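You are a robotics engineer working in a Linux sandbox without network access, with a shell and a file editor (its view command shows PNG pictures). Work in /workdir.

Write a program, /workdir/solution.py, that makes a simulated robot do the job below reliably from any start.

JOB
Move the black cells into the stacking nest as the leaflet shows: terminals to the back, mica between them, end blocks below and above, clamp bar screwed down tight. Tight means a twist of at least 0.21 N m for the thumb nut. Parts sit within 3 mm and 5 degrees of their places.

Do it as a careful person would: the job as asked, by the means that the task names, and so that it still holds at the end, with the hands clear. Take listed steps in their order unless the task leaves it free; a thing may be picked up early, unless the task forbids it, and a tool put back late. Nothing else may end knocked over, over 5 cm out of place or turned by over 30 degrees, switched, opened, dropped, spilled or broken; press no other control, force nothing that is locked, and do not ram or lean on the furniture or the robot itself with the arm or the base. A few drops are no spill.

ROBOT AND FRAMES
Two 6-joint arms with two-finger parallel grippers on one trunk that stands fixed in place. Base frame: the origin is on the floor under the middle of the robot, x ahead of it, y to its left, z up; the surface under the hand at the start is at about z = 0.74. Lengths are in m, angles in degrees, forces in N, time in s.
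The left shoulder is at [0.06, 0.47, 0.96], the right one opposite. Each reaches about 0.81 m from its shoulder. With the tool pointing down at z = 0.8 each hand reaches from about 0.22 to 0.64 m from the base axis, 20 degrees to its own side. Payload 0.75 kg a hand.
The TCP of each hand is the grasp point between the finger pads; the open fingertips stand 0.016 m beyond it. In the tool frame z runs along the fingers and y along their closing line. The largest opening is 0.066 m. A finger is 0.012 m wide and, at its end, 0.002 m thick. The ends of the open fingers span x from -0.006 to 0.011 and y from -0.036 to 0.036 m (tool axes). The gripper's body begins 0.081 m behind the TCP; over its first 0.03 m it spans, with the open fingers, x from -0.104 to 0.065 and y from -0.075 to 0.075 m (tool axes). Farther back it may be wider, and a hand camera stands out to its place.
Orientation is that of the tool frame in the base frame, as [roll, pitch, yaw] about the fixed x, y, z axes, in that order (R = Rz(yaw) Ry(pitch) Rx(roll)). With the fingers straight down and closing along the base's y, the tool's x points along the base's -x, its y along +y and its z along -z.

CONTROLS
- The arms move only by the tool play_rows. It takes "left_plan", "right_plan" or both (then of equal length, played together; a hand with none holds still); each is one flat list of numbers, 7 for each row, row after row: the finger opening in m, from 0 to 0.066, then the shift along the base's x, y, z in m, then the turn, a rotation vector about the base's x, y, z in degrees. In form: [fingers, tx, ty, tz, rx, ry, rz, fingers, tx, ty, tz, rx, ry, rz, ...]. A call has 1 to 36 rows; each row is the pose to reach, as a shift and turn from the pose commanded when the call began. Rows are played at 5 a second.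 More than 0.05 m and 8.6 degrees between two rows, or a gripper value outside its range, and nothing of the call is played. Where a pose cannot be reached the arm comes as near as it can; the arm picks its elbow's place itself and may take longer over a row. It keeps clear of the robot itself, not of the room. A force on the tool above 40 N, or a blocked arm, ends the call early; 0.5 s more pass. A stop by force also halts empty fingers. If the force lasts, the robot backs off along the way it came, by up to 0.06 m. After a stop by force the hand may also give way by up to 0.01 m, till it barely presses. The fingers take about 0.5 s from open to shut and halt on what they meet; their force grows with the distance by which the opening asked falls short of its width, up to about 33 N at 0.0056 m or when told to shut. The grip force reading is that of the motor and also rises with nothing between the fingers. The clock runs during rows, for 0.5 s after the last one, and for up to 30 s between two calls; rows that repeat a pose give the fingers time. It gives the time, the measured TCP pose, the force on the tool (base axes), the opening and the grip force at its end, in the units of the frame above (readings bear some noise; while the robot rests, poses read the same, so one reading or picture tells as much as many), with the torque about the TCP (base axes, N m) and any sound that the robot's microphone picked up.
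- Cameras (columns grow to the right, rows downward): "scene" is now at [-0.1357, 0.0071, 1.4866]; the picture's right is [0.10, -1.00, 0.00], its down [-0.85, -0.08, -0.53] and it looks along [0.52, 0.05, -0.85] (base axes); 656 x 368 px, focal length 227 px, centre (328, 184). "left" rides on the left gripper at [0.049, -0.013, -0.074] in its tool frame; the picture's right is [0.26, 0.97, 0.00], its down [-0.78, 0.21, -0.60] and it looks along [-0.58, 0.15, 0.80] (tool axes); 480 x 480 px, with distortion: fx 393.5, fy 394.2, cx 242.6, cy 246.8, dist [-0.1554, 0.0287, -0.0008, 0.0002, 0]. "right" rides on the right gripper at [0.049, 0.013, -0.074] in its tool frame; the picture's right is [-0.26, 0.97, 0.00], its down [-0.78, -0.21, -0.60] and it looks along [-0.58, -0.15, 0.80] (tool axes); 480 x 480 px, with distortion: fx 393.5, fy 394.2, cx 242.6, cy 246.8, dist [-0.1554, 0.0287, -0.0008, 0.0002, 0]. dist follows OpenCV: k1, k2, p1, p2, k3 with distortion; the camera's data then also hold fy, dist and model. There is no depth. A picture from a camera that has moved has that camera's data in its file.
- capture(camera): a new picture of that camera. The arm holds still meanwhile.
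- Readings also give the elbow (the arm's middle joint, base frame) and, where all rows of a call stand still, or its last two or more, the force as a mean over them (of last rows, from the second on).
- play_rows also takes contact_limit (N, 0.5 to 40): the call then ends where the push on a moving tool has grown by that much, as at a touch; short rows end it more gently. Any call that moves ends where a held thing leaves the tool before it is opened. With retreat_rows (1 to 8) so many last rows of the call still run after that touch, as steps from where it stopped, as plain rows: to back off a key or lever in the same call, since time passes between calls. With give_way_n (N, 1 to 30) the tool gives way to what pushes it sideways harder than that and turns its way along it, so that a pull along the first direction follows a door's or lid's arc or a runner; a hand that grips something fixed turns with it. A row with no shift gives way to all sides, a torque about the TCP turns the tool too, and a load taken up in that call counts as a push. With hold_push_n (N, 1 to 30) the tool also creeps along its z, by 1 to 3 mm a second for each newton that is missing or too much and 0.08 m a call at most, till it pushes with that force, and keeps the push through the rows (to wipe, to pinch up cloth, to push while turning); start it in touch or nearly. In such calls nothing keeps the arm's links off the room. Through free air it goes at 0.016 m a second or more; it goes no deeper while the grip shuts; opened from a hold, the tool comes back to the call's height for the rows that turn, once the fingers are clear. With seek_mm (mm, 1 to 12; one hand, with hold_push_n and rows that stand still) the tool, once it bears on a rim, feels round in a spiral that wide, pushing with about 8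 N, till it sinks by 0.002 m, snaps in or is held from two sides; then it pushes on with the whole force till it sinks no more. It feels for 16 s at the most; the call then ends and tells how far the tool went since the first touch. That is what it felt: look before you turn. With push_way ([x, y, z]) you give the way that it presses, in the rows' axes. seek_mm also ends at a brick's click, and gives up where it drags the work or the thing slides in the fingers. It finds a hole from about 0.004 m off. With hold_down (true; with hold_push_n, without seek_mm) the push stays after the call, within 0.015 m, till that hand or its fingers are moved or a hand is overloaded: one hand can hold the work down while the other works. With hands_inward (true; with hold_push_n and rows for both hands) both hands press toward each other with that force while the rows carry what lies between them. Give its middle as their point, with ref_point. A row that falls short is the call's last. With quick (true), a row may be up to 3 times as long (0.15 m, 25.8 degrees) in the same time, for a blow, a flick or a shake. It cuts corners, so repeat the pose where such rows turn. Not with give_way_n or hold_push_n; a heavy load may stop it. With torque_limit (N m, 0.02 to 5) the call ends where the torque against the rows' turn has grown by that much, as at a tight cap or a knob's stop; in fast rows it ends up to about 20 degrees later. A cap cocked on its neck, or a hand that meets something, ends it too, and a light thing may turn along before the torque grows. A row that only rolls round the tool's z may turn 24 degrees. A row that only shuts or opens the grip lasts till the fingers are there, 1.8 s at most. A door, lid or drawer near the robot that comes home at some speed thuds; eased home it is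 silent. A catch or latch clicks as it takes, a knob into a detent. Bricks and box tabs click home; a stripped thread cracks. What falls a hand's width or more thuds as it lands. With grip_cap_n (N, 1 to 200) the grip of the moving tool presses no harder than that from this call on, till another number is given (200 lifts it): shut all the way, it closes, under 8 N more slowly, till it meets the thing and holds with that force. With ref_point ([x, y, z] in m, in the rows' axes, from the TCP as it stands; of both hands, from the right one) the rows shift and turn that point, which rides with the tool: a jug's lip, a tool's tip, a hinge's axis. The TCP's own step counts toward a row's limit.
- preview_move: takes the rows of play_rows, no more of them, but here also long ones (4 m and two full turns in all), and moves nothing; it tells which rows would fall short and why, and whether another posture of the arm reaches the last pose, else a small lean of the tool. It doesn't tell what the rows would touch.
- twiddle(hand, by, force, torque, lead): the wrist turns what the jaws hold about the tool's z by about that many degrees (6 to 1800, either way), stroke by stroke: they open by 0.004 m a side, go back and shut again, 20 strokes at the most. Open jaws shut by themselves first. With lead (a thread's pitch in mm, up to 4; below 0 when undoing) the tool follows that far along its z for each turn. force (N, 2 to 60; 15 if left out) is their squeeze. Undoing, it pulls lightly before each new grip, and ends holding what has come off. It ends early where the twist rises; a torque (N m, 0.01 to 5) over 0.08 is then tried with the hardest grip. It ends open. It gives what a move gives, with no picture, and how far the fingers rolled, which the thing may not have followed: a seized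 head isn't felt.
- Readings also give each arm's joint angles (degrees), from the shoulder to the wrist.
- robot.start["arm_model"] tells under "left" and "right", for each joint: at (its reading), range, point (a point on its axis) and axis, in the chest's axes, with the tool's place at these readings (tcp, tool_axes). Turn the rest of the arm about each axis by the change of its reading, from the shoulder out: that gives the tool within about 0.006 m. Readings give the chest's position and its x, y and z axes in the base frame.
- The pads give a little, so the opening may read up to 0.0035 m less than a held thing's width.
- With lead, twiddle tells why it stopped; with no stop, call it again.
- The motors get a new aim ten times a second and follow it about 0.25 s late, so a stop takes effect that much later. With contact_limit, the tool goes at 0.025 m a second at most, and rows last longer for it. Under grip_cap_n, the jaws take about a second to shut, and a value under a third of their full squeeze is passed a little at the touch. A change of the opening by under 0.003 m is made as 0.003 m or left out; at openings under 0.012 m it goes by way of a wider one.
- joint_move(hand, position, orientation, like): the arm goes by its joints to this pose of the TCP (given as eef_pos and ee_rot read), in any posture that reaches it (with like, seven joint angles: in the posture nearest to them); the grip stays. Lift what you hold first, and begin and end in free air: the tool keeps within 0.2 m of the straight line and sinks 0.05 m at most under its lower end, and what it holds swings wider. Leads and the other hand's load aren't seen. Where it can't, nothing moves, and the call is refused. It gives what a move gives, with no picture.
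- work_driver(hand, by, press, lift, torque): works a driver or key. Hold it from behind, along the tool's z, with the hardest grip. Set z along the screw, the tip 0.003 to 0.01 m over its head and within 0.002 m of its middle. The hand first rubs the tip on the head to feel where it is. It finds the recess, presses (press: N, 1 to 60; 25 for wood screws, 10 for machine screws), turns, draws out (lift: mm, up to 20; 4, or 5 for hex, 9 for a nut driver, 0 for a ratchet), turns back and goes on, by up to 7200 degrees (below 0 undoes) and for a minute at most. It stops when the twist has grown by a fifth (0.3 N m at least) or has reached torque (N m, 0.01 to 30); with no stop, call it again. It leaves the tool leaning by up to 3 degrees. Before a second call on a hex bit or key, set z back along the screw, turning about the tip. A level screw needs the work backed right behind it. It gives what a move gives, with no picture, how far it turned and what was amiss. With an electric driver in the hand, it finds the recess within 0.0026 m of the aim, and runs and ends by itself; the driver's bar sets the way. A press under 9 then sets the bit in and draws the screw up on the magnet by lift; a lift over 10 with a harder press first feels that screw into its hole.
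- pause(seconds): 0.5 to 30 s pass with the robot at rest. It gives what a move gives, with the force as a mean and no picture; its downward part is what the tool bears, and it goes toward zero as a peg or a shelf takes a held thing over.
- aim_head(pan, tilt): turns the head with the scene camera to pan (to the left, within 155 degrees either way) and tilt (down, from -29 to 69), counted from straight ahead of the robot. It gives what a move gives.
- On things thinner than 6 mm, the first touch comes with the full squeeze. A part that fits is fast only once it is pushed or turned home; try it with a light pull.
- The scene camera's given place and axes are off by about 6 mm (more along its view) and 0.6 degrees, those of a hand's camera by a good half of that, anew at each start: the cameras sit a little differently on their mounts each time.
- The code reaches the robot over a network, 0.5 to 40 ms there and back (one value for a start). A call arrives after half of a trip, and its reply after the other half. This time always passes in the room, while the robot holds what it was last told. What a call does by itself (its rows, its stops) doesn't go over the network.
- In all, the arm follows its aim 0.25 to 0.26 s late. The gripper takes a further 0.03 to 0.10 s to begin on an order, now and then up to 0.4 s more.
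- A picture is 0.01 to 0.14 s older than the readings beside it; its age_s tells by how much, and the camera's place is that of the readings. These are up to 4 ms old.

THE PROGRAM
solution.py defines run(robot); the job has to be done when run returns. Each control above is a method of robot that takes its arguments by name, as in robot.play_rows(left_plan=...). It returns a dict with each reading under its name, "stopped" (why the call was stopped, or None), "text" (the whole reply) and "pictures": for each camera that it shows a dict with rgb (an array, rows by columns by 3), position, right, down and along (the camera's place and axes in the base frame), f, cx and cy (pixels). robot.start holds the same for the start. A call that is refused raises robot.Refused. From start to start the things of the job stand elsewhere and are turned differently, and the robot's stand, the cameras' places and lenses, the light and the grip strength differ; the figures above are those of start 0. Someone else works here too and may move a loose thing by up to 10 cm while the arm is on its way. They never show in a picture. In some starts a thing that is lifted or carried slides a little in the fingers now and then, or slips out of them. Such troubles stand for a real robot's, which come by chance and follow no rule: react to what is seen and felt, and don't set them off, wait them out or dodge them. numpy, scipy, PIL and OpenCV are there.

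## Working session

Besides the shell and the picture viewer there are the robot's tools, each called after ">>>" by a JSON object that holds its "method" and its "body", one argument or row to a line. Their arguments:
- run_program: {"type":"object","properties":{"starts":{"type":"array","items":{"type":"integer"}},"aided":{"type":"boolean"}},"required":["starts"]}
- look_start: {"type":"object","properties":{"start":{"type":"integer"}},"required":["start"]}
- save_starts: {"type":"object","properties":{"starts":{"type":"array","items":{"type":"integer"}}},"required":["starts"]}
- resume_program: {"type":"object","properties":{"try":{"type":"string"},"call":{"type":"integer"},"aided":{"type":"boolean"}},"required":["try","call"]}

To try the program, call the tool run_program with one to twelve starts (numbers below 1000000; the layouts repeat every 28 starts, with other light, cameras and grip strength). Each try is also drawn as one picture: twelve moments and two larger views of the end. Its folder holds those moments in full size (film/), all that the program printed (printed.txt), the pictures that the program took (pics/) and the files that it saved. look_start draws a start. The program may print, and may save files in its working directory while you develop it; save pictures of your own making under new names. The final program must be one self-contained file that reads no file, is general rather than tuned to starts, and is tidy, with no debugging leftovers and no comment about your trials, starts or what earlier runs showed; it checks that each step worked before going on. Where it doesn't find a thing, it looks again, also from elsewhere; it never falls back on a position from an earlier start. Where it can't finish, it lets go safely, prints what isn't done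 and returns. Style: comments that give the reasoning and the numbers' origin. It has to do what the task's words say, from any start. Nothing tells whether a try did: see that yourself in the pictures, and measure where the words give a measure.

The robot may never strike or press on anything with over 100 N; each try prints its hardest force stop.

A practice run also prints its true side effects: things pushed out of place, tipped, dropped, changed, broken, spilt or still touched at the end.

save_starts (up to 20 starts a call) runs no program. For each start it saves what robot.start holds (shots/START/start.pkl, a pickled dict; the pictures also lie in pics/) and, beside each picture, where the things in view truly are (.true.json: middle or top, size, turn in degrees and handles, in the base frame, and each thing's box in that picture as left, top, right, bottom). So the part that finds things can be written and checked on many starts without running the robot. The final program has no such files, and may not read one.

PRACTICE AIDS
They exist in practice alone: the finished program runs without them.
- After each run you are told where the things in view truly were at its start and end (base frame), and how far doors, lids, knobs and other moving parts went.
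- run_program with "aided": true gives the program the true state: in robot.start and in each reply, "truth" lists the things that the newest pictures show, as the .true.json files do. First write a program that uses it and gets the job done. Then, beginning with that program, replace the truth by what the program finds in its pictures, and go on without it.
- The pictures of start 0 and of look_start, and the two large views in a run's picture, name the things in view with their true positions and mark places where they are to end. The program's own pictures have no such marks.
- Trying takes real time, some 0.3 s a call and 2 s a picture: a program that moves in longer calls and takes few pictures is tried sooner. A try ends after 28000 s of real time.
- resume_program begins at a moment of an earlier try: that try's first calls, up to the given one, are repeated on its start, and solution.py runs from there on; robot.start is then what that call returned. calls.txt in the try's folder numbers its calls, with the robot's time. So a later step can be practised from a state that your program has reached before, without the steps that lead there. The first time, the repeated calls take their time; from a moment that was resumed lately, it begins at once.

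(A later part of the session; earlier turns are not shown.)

```bash
cd /workdir && wc -l src/*.py && cat build.sh && cat src/h_handle.py
```

```text
   79 src/a_head.py
  329 src/b_vision.py
   60 src/c_shapes.py
  148 src/d_reach.py
  166 src/e_arm.py
  204 src/f_bench.py
  201 src/g_find.py
  229 src/g_plan.py
  167 src/h_handle.py
   80 src/i_screw.py
  123 src/j_job.py
 1786 total
#!/bin/bash
cd /workdir; cat src/[a-z]_*.py debug.py "$@" > solution.py; python3 -m py_compile solution.py


# ---------------------------------------------------------------------------
# Handling: taking a part, setting it into its seat, laying it down.
# ---------------------------------------------------------------------------
def off(arm, goal):
    """How far the tool is from a pose, in mm and degrees."""
    return abs(between(arm.tool, goal) / spread(1, 1))


def check(stopped, doing):
    if stopped:
        raise Trouble(f"stopped while {doing}: {stopped}")


def come_over(bench, arm, goal, opening=None):
    """Bring the tool to a pose in free air, to about a millimetre sideways."""
    if (off(arm, goal) > (15, 15, 25, 10, 10, 10)).any():
        bench.travel(arm, goal, opening)
    else:
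        check(arm.settle(goal, spread([0.7, 0.7, 3.5], [0.8, 0.8, 0.5]), opening=opening), "taking aim")


def take(bench, plan, parts):
    """Take the handiest of these parts and lift it. Returns the arm."""
    _, part, arm, grip = plan.choose(parts, bench.arms)
    if part is None:
        raise Trouble(f"no {plan.kind} is within reach")
    bench.use(arm)
    opening, height = jaws_for(part.kind), HOVER
    tool = reach_for(bench, arm, part, part.T, grip[None])[1][0]
    for n in range(7):
        come_over(bench, arm, raised(tool, height), opening)
        bench.look(arm, part, unsure=n == 0)
        moved = [other for other in bench.loose() if other is part and part.share < 0.45 or other.seen > 60 and other.share < 0.15]
        if moved:
            raise Trouble(f"a {moved[0].kind} isn't where it was")
        cost, (tool,) = reach_for(bench, arm, part, part.T, grip[None])
        if n == 0 or not np.isfinite(cost[0]):
            _, _, _, grip = plan.choose([part], [arm], near=arm.tool)
            if grip is None:
                raise Trouble(f"the {part.kind} can't be taken as it lies")
            tool = reach_for(bench, arm, part, part.T, grip[None])[1][0]
        say('take', part.kind, arm.name, describe(part.T, tool), 'off', off(arm, tool))  # DEV
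        if n and (off(arm, tool) < (1.2 + 0.2 * n, 2.5, 40, 2, 2, 2)).all():
            break
        height = 20 * MM
    # Where the finger ends have to go down to what the part lies on, they are to touch it.
    touch = tool[2, 3] - (part.T @ grip)[2, 3] > 0.5 * MM
    goal = raised(tool, -1.5 * MM * touch)
    for _ in range(3):
        check(arm.move(goal, pace=0.5, free=not touch), f"reaching for the {part.kind}")
        if (off(arm, tool) < (2.5, 2.5, 1.2 if touch else 2.0, 2, 2, 2)).all():
            break
    say('at grip', u(between(tool, arm.tool)), 'touch', touch, force(arm))  # DEV
    if off(arm, tool)[2] > 5:
        raise Trouble(f"the fingers didn't get down beside the {part.kind}")
    arm.fingers(0.0, 4)
    say('opening', arm.opening, arm.reply[arm.name + '_grip_force'])  # DEV
    if not -4 * MM < arm.opening - part.size[0] < 13 * MM:
        raise Trouble(f"the fingers didn't get the {part.kind}")
    if part.kind == "nut":              # it is round: its x is taken to run along the closing line
        part.T = part.T @ turn("z", heading(arm.tool @ turn("z", 90)) - heading(part.T))
    arm.held, part.taken_at = part, arm.tool
    part.T = inv(arm.tool) @ part.T
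    check(bench.rise(arm, 35 * MM), f"lifting the {part.kind}")
    look_at_held(bench, arm, unsure=True)
    return arm


def holds(arm):
    return arm.held is not None and arm.opening > arm.held.size[0] - 5 * MM


def look_at_held(bench, arm, unsure=False):
    """Measure the part in the hand: it may have slid."""
    part = arm.held
    bench.look(arm, part, unsure)
    say('held', describe(np.eye(4), inv(part.T)), 'at', rel(bench, arm.tool @ part.T), arm.opening)  # DEV
    if not holds(arm):
        raise Trouble(f"the {part.kind} has slipped out")


def let_go(bench, arm, T, sd, clear):
    """Open the fingers, see that the part lies about at T, and rise to the height clear."""
    part = arm.held
    arm.fingers(min(0.066, arm.opening + 10 * MM), 3)
    arm.held, part.T, part.sd = None, T, sd
    check(bench.rise(arm, 12 * MM), "leaving a part")
    bench.look(arm, part)
    say('rests', rel(bench, part.T), round(part.share, 2))  # DEV
    check(bench.rise(arm, max(clear - arm.tool[2, 3], 15 * MM)), "leaving a part")


def lower(arm, way):
    """Lower the tool slowly along a row of poses, or till something bears it. After nine of them the way is corrected."""
    for _ in range(len(way) // 9 + 3):
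        ahead = way[way[:, 2, 3] < arm.tool[2, 3] - 2.5 * MM][:9]
        # The joints' friction reads up to 5 N here, rubbing on the guides as much again.
        if not len(ahead) or arm.follow(arm.angles(ahead), pace=0.4, free=False) or arm.borne > 13:
            break
        say('  lower', u(between(ahead[-1], arm.tool)), force(arm))  # DEV


def lay_down(bench, plan, arm):
    """Lay the held part where it is best taken anew, else where it came from."""
    part = arm.held
    cost, (tool,) = plan.to_spot(arm, part, inv(part.T)[None])
    T = (tool if np.isfinite(cost[0]) else part.taken_at) @ part.T
    say('lay', part.kind, rel(bench, T), cost)  # DEV
    for n in range(4):
        come_over(bench, arm, raised(T @ inv(part.T), 12 * MM if n else HOVER))
        look_at_held(bench, arm)
        if (off(arm, T @ inv(part.T)) < (2, 2, 40, 2, 2, 1.5)).all():
            break
    lower(arm, T[None] @ inv(part.T))
    say('laid', rel(bench, arm.tool @ part.T), force(arm))  # DEV
    let_go(bench, arm, bench.resting(part, arm.tool @ part.T), ROUGHLY, 0)


def set_in(bench, plan, arm, tries):
    """Lower the held part to its seat and let go. Where the grip won't do for that, the part stays in the hand.

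    The more tries there have been, the more readily a poor grip is put up with."""
    part, slab = arm.held, plan.kind in STACK
    rim = bench.T[2, 3] + (GUIDE_TOP if slab else STUD_TOP)
    corners = np.array(list(itertools.product((-0.5, 0.5), (-0.5, 0.5), (-0.5,)))) * part.size
    # The guides' flare takes up 3 mm; the holes of bar and nuts have less than 1 mm to spare.
    within = (1.2, 1.2, 0.7) if slab else (0.6, 0.6, 0.35 if plan.kind == "bar" else 180)
    planned, catches = None, 0
    for n in range(12):
        if planned is None or (abs(between(planned, inv(part.T)) / spread(2.5, 2)) > 1).any():
            planned = inv(part.T)
            (cost,), (angles,), (fall,) = plan.to_seat(arm, planned[None])
            say('to seat', round(cost, 1), angles, 'fall', round(fall * 1000))  # DEV
            if cost == np.inf or cost > LIFT + 1 and cost > plan.to_spot(arm, part, planned[None])[0][0] + 1 + tries:
                return
            entry = plan.over_seat(angles, 1.0)[0]
            entry = raised(entry, rim - apply(entry, corners)[:, 2].min())
        come_over(bench, arm, raised(entry, (6 if n else 14) * MM) @ inv(part.T))
        look_at_held(bench, arm)
        error = abs(between(arm.tool @ part.T, entry) / spread(1, 1))
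        if n == 0 or (error[[0, 1, 5]] > np.multiply(within, 1 + 0.15 * n)).any() or error[3:5].max() > 2:
            continue
        # First just past the rim: a part that catches there only turns in the fingers, and a corner stays up.
        grip, top = inv(part.T), entry[2, 3] - plan.seat[2, 3]
        way = np.concatenate([plan.over_seat(angles, h) for h in np.linspace(top, fall, int((top - fall) / (5 * MM)) + 2)])
        depths = rim - (way[:, 2, :3] @ corners.T).max(1) - way[:, 2, 3]
        inside = min(np.searchsorted(depths, (12 if slab else 5) * MM), len(way) - 1)
        lower(arm, way[:inside + 1] @ grip)
        look_at_held(bench, arm)
        T = arm.tool @ part.T
        say('entered', round(1000 * (rim - apply(T, corners)[:, 2].max())), round(1000 * depths[inside]), u(between(way[inside], T)))  # DEV
        if rim - apply(T, corners)[:, 2].max() > 0.35 * depths[inside] and abs(T - way[inside])[:2, 3].max() < 5 * MM:
            lower(arm, way[inside:] @ grip)
            if arm.tool[2, 3] < (way[-1] @ grip)[2, 3] + (15 if slab else 8) * MM:
                break
        say('caught')  # DEV
        check(arm.move(raised(arm.tool, rim + 8 * MM - apply(arm.tool @ part.T, corners)[:, 2].min()), pace=0.5, free=False),
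              "backing out")
        catches += 1
        if catches == 4:                # a new grip is likelier to help than a fifth try
            return
    else:
        return
    say('release', rel(bench, arm.tool @ part.T), force(arm), 'room', bench.room(arm, arm.q, bench.obstacles(), arm.opening) * 1000, arm.q)  # DEV
    let_go(bench, arm, plan.seat @ turn("z", angles[4]), spread([1, 1, 3], [2, 2, 1]), bench.T[2, 3] + 0.2)
```

```bash
cd /workdir && cat src/e_arm.py && cat src/j_job.py
```

```text
# ---------------------------------------------------------------------------
# An arm: where it truly is, and how to bring it somewhere in spite of friction.
# ---------------------------------------------------------------------------
class Trouble(Exception):
    """A step didn't work out."""


class Arm:
    # The true angles (degrees) and the shoulder's place (m) differ from the readings by a part
    # that lasts through a start and one that changes with posture and load: their spreads.
    LASTING = np.r_[1.0, 1.5, 2.0, 3.0, 3.0, 4.0, 12 * MM, 12 * MM, 8 * MM]
    CHANGING = np.r_[0.15, 0.3, 0.4, 0.7, 0.7, 0.7, np.full(3, 1 * MM)]
    STILL = np.array([0.04, 0.12, 0.2, 0.15, 0.2, 0.15])    # a joint this near to its goal is left alone

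    def __init__(self, robot, name):
        self.robot, self.name = robot, name
        self.side = 1 if name == "left" else -1
        self.shoulder = np.array([0.06, 0.47 * self.side, 0.96])
        self.error = np.zeros(18)
        self.doubt = np.diag(np.r_[self.LASTING, self.CHANGING] ** 2)
        # Friction and weight keep each joint off its aim: in row 0 when it has turned backward,
        # in row 1 when forward. These are learnt: slowly for all postures, quickly for the present one.
        self.usual_lag = np.array([[0.15, 0.45, 0.75, 0.15, 0.15, 0.2], [-0.15, 0.1, 0.0, -0.2, -0.2, -0.1]])
        self.local_lag = np.zeros((2, 6))
        self.note(robot.start)
        self.anchor(np.full(6, -1))
        self.q_looked = self.q
        self.asked = self.opening
        self.told_mount = inv(self.read) @ Picture(robot.start["pictures"][name]).T
        self.mount = self.told_mount
        self.held, self.parked = None, False

    def note(self, reply):
        self.reply = reply
        self.read = pose(reply[self.name + "_eef_pos"],
                         Rotation.from_euler("xyz", reply[self.name + "_ee_rot"], degrees=True).as_matrix())
        self.q = backward(self.shoulder, self.read)[0]
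        self.opening = reply[self.name + "_opening"]
        self.borne = reply[self.name + "_contact_force"][2]     # how hard something holds the tool up

    def links(self, q, error=None):
        error = self.error[:9] + self.error[9:] if error is None else error
        return forward(self.shoulder + error[6:], q + error[:6])

    @property
    def tool(self):
        """The tool's true pose, as well as it is known."""
        return self.links(self.q)[0][0]

    def angles(self, T, straightest=0.0):
        """The readings at which the tool truly is at these poses."""
        error = self.error[:9] + self.error[9:]
        return backward(self.shoulder + error[6:], T, straightest) - error[:6]

    def expect(self):
        """The covariance of the tool's true pose before a new picture, and its slopes by the errors."""
        kept = 0.985 * np.exp(-np.linalg.norm(self.q - self.q_looked) / 100)
        keep = np.r_[np.ones(9), np.full(9, kept)]
        self.error, self.q_looked = self.error * keep, self.q
        self.doubt = self.doubt * np.outer(keep, keep) + np.diag(np.r_[np.zeros(9), (1 - kept ** 2) * self.CHANGING ** 2])
        error, here = self.error[:9] + self.error[9:], self.tool
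        slopes = np.array([between(here, self.links(self.q, error + 1e-3 * d)[0][0]) / 1e-3 for d in np.eye(9)]).T
        slopes = np.c_[slopes, slopes]
        return slopes @ self.doubt @ slopes.T, slopes

    def learn(self, view, slopes):
        """Correct the errors by the tool's pose as a picture gave it (a Kalman step)."""
        gain = self.doubt @ slopes.T @ np.linalg.inv(view.doubt)
        for _ in range(2):
            self.error = self.error + gain @ between(self.tool, view.tool)
        self.doubt = self.doubt - gain @ (view.doubt - view.doubt_left) @ gain.T

    def lengths(self, path, mm, degrees):
        """How many rows of that length the steps between rows of angles take."""
        tools = forward(self.shoulder, path)[0]
        steps = np.array([between(a, b) for a, b in zip(tools, tools[1:])]) / spread(mm, degrees)
        return np.maximum(np.linalg.norm(steps.reshape(-1, 2, 3), axis=2).max(1), abs(np.diff(path, axis=0)).max(1) / degrees)

    def play(self, aims, opening, **options):
        """Play rows of aimed angles, split where they are near the robot's limits. Returns why it stopped, or None."""
        path = np.vstack([self.aim, aims])
        aims = np.vstack([np.linspace(a, b, int(length) + 2)[1:] for a, b, length in zip(path, aims, self.lengths(path, 45, 8))])
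        for some in np.array_split(aims, (len(aims) - 1) // 36 + 1):
            start = forward(self.shoulder, self.aim)[0][0]
            rows = [np.r_[np.clip(opening, 0, 0.066), between(start, T) / spread(1000, 1)] for T in forward(self.shoulder, some)[0]]
            self.note(self.robot.play_rows(**{self.name + "_plan": np.ravel(rows).tolist()}, **options))
            self.aim, self.asked, self.parked = some[-1], opening, False
            if self.reply["stopped"]:
                return self.reply["stopped"]
        return None

    def lag(self, q, way):
        """Each joint's lag at these angles, after turning backward (0), forward (1) or in an unknown way (-1)."""
        tool = forward(self.shoulder, q * (0, 1, 1, 1, 1, 1))[0][0]
        load = np.sin(np.radians(q[1])) + 0.62 * np.sin(np.radians(q[1] + q[2])) + 0.2 * tool[0, 2]
        lags = self.usual_lag + self.local_lag
        lags[:, 1] += np.array([1.25, 0.3]) * load      # the shoulder's friction grows with the arm's leverage
        return np.where(way < 0, lags.mean(0), lags[way, np.arange(6)])

    def follow(self, path, opening=None, pace=1.0, free=True, **options):
        """Go through these rows of angles, easing in and out. free: nothing is expected to hold the tool back."""
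        path = np.vstack([self.q, np.clip(path, LOWEST, HIGHEST)])
        done = np.r_[0, np.cumsum(self.lengths(path, 25 * pace, 7 * pace) + 1e-6)]
        count = int(np.ceil(done[-1] + min(2, done[-1])))
        speed = np.minimum(np.minimum(np.arange(count) + 1, count - np.arange(count)), 3)
        goals = np.array([np.interp(np.cumsum(speed) / speed.sum() * done[-1], done, joint) for joint in path.T]).T
        self.local_lag *= np.exp(-(abs(np.diff(path, axis=0)).sum(0) / 5) ** 2)
        aims, aim, at, way = [], self.aim, self.q, np.full(6, -1)
        for goal in goals:
            moves = (abs(goal - at) > self.STILL) | ((way >= 0) & ((goal > at) == way))
            way = np.where(moves, goal > at, way)
            aim, at = np.where(moves, goal - self.lag(goal, way), aim), np.where(moves, goal, at)
            aims.append(aim)
        aims = np.maximum(aims + aims[-1:], LOWEST - 1)
        stopped = self.play(aims, self.asked if opening is None else opening, **options)
        if not stopped and abs(self.q - goals[-1]).max() > 12:
            stopped = "it fell short"
        LOG.append(dict(arm=self.name, goal=goals[-1], aim=self.aim, q=self.q, way=way, start=path[0], free=free, stopped=stopped, t=self.reply['t'], held=self.held and self.held.kind, force=self.reply[self.name+'_contact_force']))  # DEV
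        if stopped:
            say('STOP', force(self))  # DEV
            self.anchor(way)
        elif free or self.borne < 6:
            moved = np.flatnonzero(way >= 0)
            surprise = np.clip(self.q - self.aim - self.lag(self.q, way), -1, 1)[moved]
            self.usual_lag[way[moved], moved] += 0.2 * surprise * free
            self.local_lag[way[moved], moved] += 0.5 * surprise
        return stopped

    def anchor(self, way):
        """At the start and after a stop the robot's aim isn't known; a move by joints to the very spot sets it.

        High over the bench that move also turns the wrist back, should the robot have flipped it."""
        self.aim = np.clip(self.q - self.lag(self.q, way), LOWEST, HIGHEST)
        T = forward(self.shoulder, self.aim)[0][0]
        like = list(self.reply[self.name + "_joint angles"])
        if T[2, 3] > BENCH_Z + 0.22:
            like = like[:4] + self.aim[3:].tolist()
        try:
            self.note(self.robot.joint_move(hand=self.name, position=T[:3, 3].tolist(), like=like,
                                            orientation=Rotation.from_matrix(T[:3, :3]).as_euler("xyz", degrees=True).tolist()))
        except self.robot.Refused:      # then the aim is about where the arm stopped
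            self.aim = self.q

    def line(self, goal, start=None, straightest=0.0):
        """Rows of angles along the straight way to a true pose."""
        start = self.tool if start is None else start
        step = between(start, goal)
        count = int(np.abs(step / spread(8, 3)).max()) + 1
        return self.angles([nudged(start, step * (i + 1) / count) for i in range(count)], straightest)

    def move(self, goal, **options):
        return self.follow(self.line(goal), **options)

    def settle(self, goal, within, **options):
        """Move, up to three times, until the tool is within these bounds of a true pose. Returns why it stopped, or None."""
        for _ in range(3):
            stopped = (abs(between(self.tool, goal)) > within).any() and self.move(goal, **options)
            if stopped:
                return stopped
        return None

    def fingers(self, opening, rows=2):
        if self.play(np.array([self.aim] * rows), opening):
            self.anchor(np.full(6, -1))


# ---------------------------------------------------------------------------
# The job, in the leaflet's order.
# ---------------------------------------------------------------------------
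def seats(bench):
    """Each part's kind and the pose in which it is let go."""
    kinds = STACK + ["bar"]
    tops = NEST_FLOOR + np.cumsum([SIZE[kind][2] for kind in kinds])
    return ([(kind, bench.T @ shift(z=top - SIZE[kind][2] / 2)) for kind, top in zip(kinds, tops)]
            + [("nut", bench.T @ shift(0, y, NUT_SET)) for y in (STUD_Y, -STUD_Y)])


def next_seat(bench, kind):
    return [seat for other, seat in seats(bench) if other == kind][sum(p.placed and p.kind == kind for p in bench.parts)]


def sits(part, kind, seat):
    """Whether the part is in this seat. Guides and studs hold it much closer than a picture tells."""
    steps = [between(seat @ turn("z", yaw), part.T) / spread([4, 4, 4.5], [6, 6, 10]) for yaw in TURNS[kind]]
    return part.kind == kind and abs(np.array(steps)).max(1).min() < 1


def bring(bench, parts, to_seat=True):
    """Bring one of these like parts to its seat, laying it down on the way where that is needed; or only lay it down."""
    kind = parts[0].kind
    seat = next_seat(bench, kind)
    for tries in range(4):
        plan = Plan(bench, kind, seat)
        arm = take(bench, plan, parts)
        part = arm.held
        if to_seat:
            set_in(bench, plan, arm, tries)
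        if not arm.held:
            if (part.share < 0.45 or not sits(part, kind, seat)) and not look_closely(bench, part):
                raise Trouble(f"the {kind} doesn't show in its seat")
            part.placed = sits(part, kind, seat)
        else:
            lay_down(bench, plan, arm)
        if part.placed or not to_seat:
            return
        parts = [part]
    raise Trouble(f"the {kind} didn't get to its seat")


def next_step(bench):
    """Do what comes next, by what is known of the bench. Returns False when nothing is left to do."""
    places = seats(bench)
    placed = [part for part in bench.parts if part.placed]
    slack = [part for part in placed if part.kind == "nut" and not part.tight]
    if slack:
        screw_down(bench, slack[0])
        return True
    if len(placed) == len(places):
        return False
    kind, seat = places[len(placed)]
    for part in bench.loose():
        if bench.in_the_nest(part):     # it has slipped, or was let go and hangs
            part.placed = look_closely(bench, part) and sits(part, kind, seat)
            if not part.placed:
                bring(bench, [part], part.kind == kind)
            return True
    # A nut behind the nest is only within reach over the empty nest, so it is brought to the front first.
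    behind = [nut for nut in bench.loose("nut") if apply(inv(bench.T), nut.T[:3, 3])[0] > 0]
    if behind and not placed:
        bring(bench, behind, to_seat=False)
    elif bench.loose(kind):
        bring(bench, bench.loose(kind))
    else:
        raise Trouble(f"no {kind} is to be found")
    return True


def get_clear(bench):
    """After a trouble: rise, and lay down what is still held."""
    for arm in bench.arms:
        if arm.parked:
            continue
        part = arm.held
        if not holds(arm):
            if part:
                arm.held, part.T = None, bench.resting(part, part.taken_at @ part.T)
            arm.fingers(max(arm.opening + 10 * MM, 40 * MM), 3)
        if bench.rise(arm, 40 * MM):    # the shoulder alone lifts the hand off whatever it rests on
            arm.follow([arm.q - (0, 3, 0, 0, 0, 0)], pace=0.5, free=False)
        if arm.held:
            look_at_held(bench, arm, unsure=True)
            lay_down(bench, Plan(bench, part.kind, next_seat(bench, part.kind)), arm)


def run(robot):
    robot = Counting(robot)  # DEV
    bench, troubles, shaken = Bench(robot), 0, False
    if RESUME: bench = restore(robot, RESUME)  # DEV
    while troubles < 25:
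        try:
            if bench.T is None:
                find_bench(bench)
                find_parts(bench, anew=False)
            elif shaken:
                get_clear(bench)
                find_parts(bench, anew=True)
            shaken = False
            checkpoint(bench, str(sum(part.placed for part in bench.parts)))  # DEV
            if STOP(bench): break  # DEV
            if not next_step(bench):
                break
        except (Trouble, robot.Refused) as trouble:
            print("Trouble:", trouble)
            troubles, shaken = troubles + 1, True
    dump()  # DEV
    try:
        if shaken and bench.T is not None:
            get_clear(bench)
        for arm in bench.arms:
            bench.park(arm)
    except (Trouble, robot.Refused) as trouble:
        print("Trouble:", trouble)
    left = [kind for kind, count in WANTED.items() if sum(part.kind == kind and part.placed for part in bench.parts) < count]
    if left or sum(part.tight for part in bench.parts) < 2:
        print("Not done: the nuts aren't both tight." + "".join(f" A {kind} isn't in place." for kind in left))
    else:
        print("Done: the stack is built and clamped.")
```

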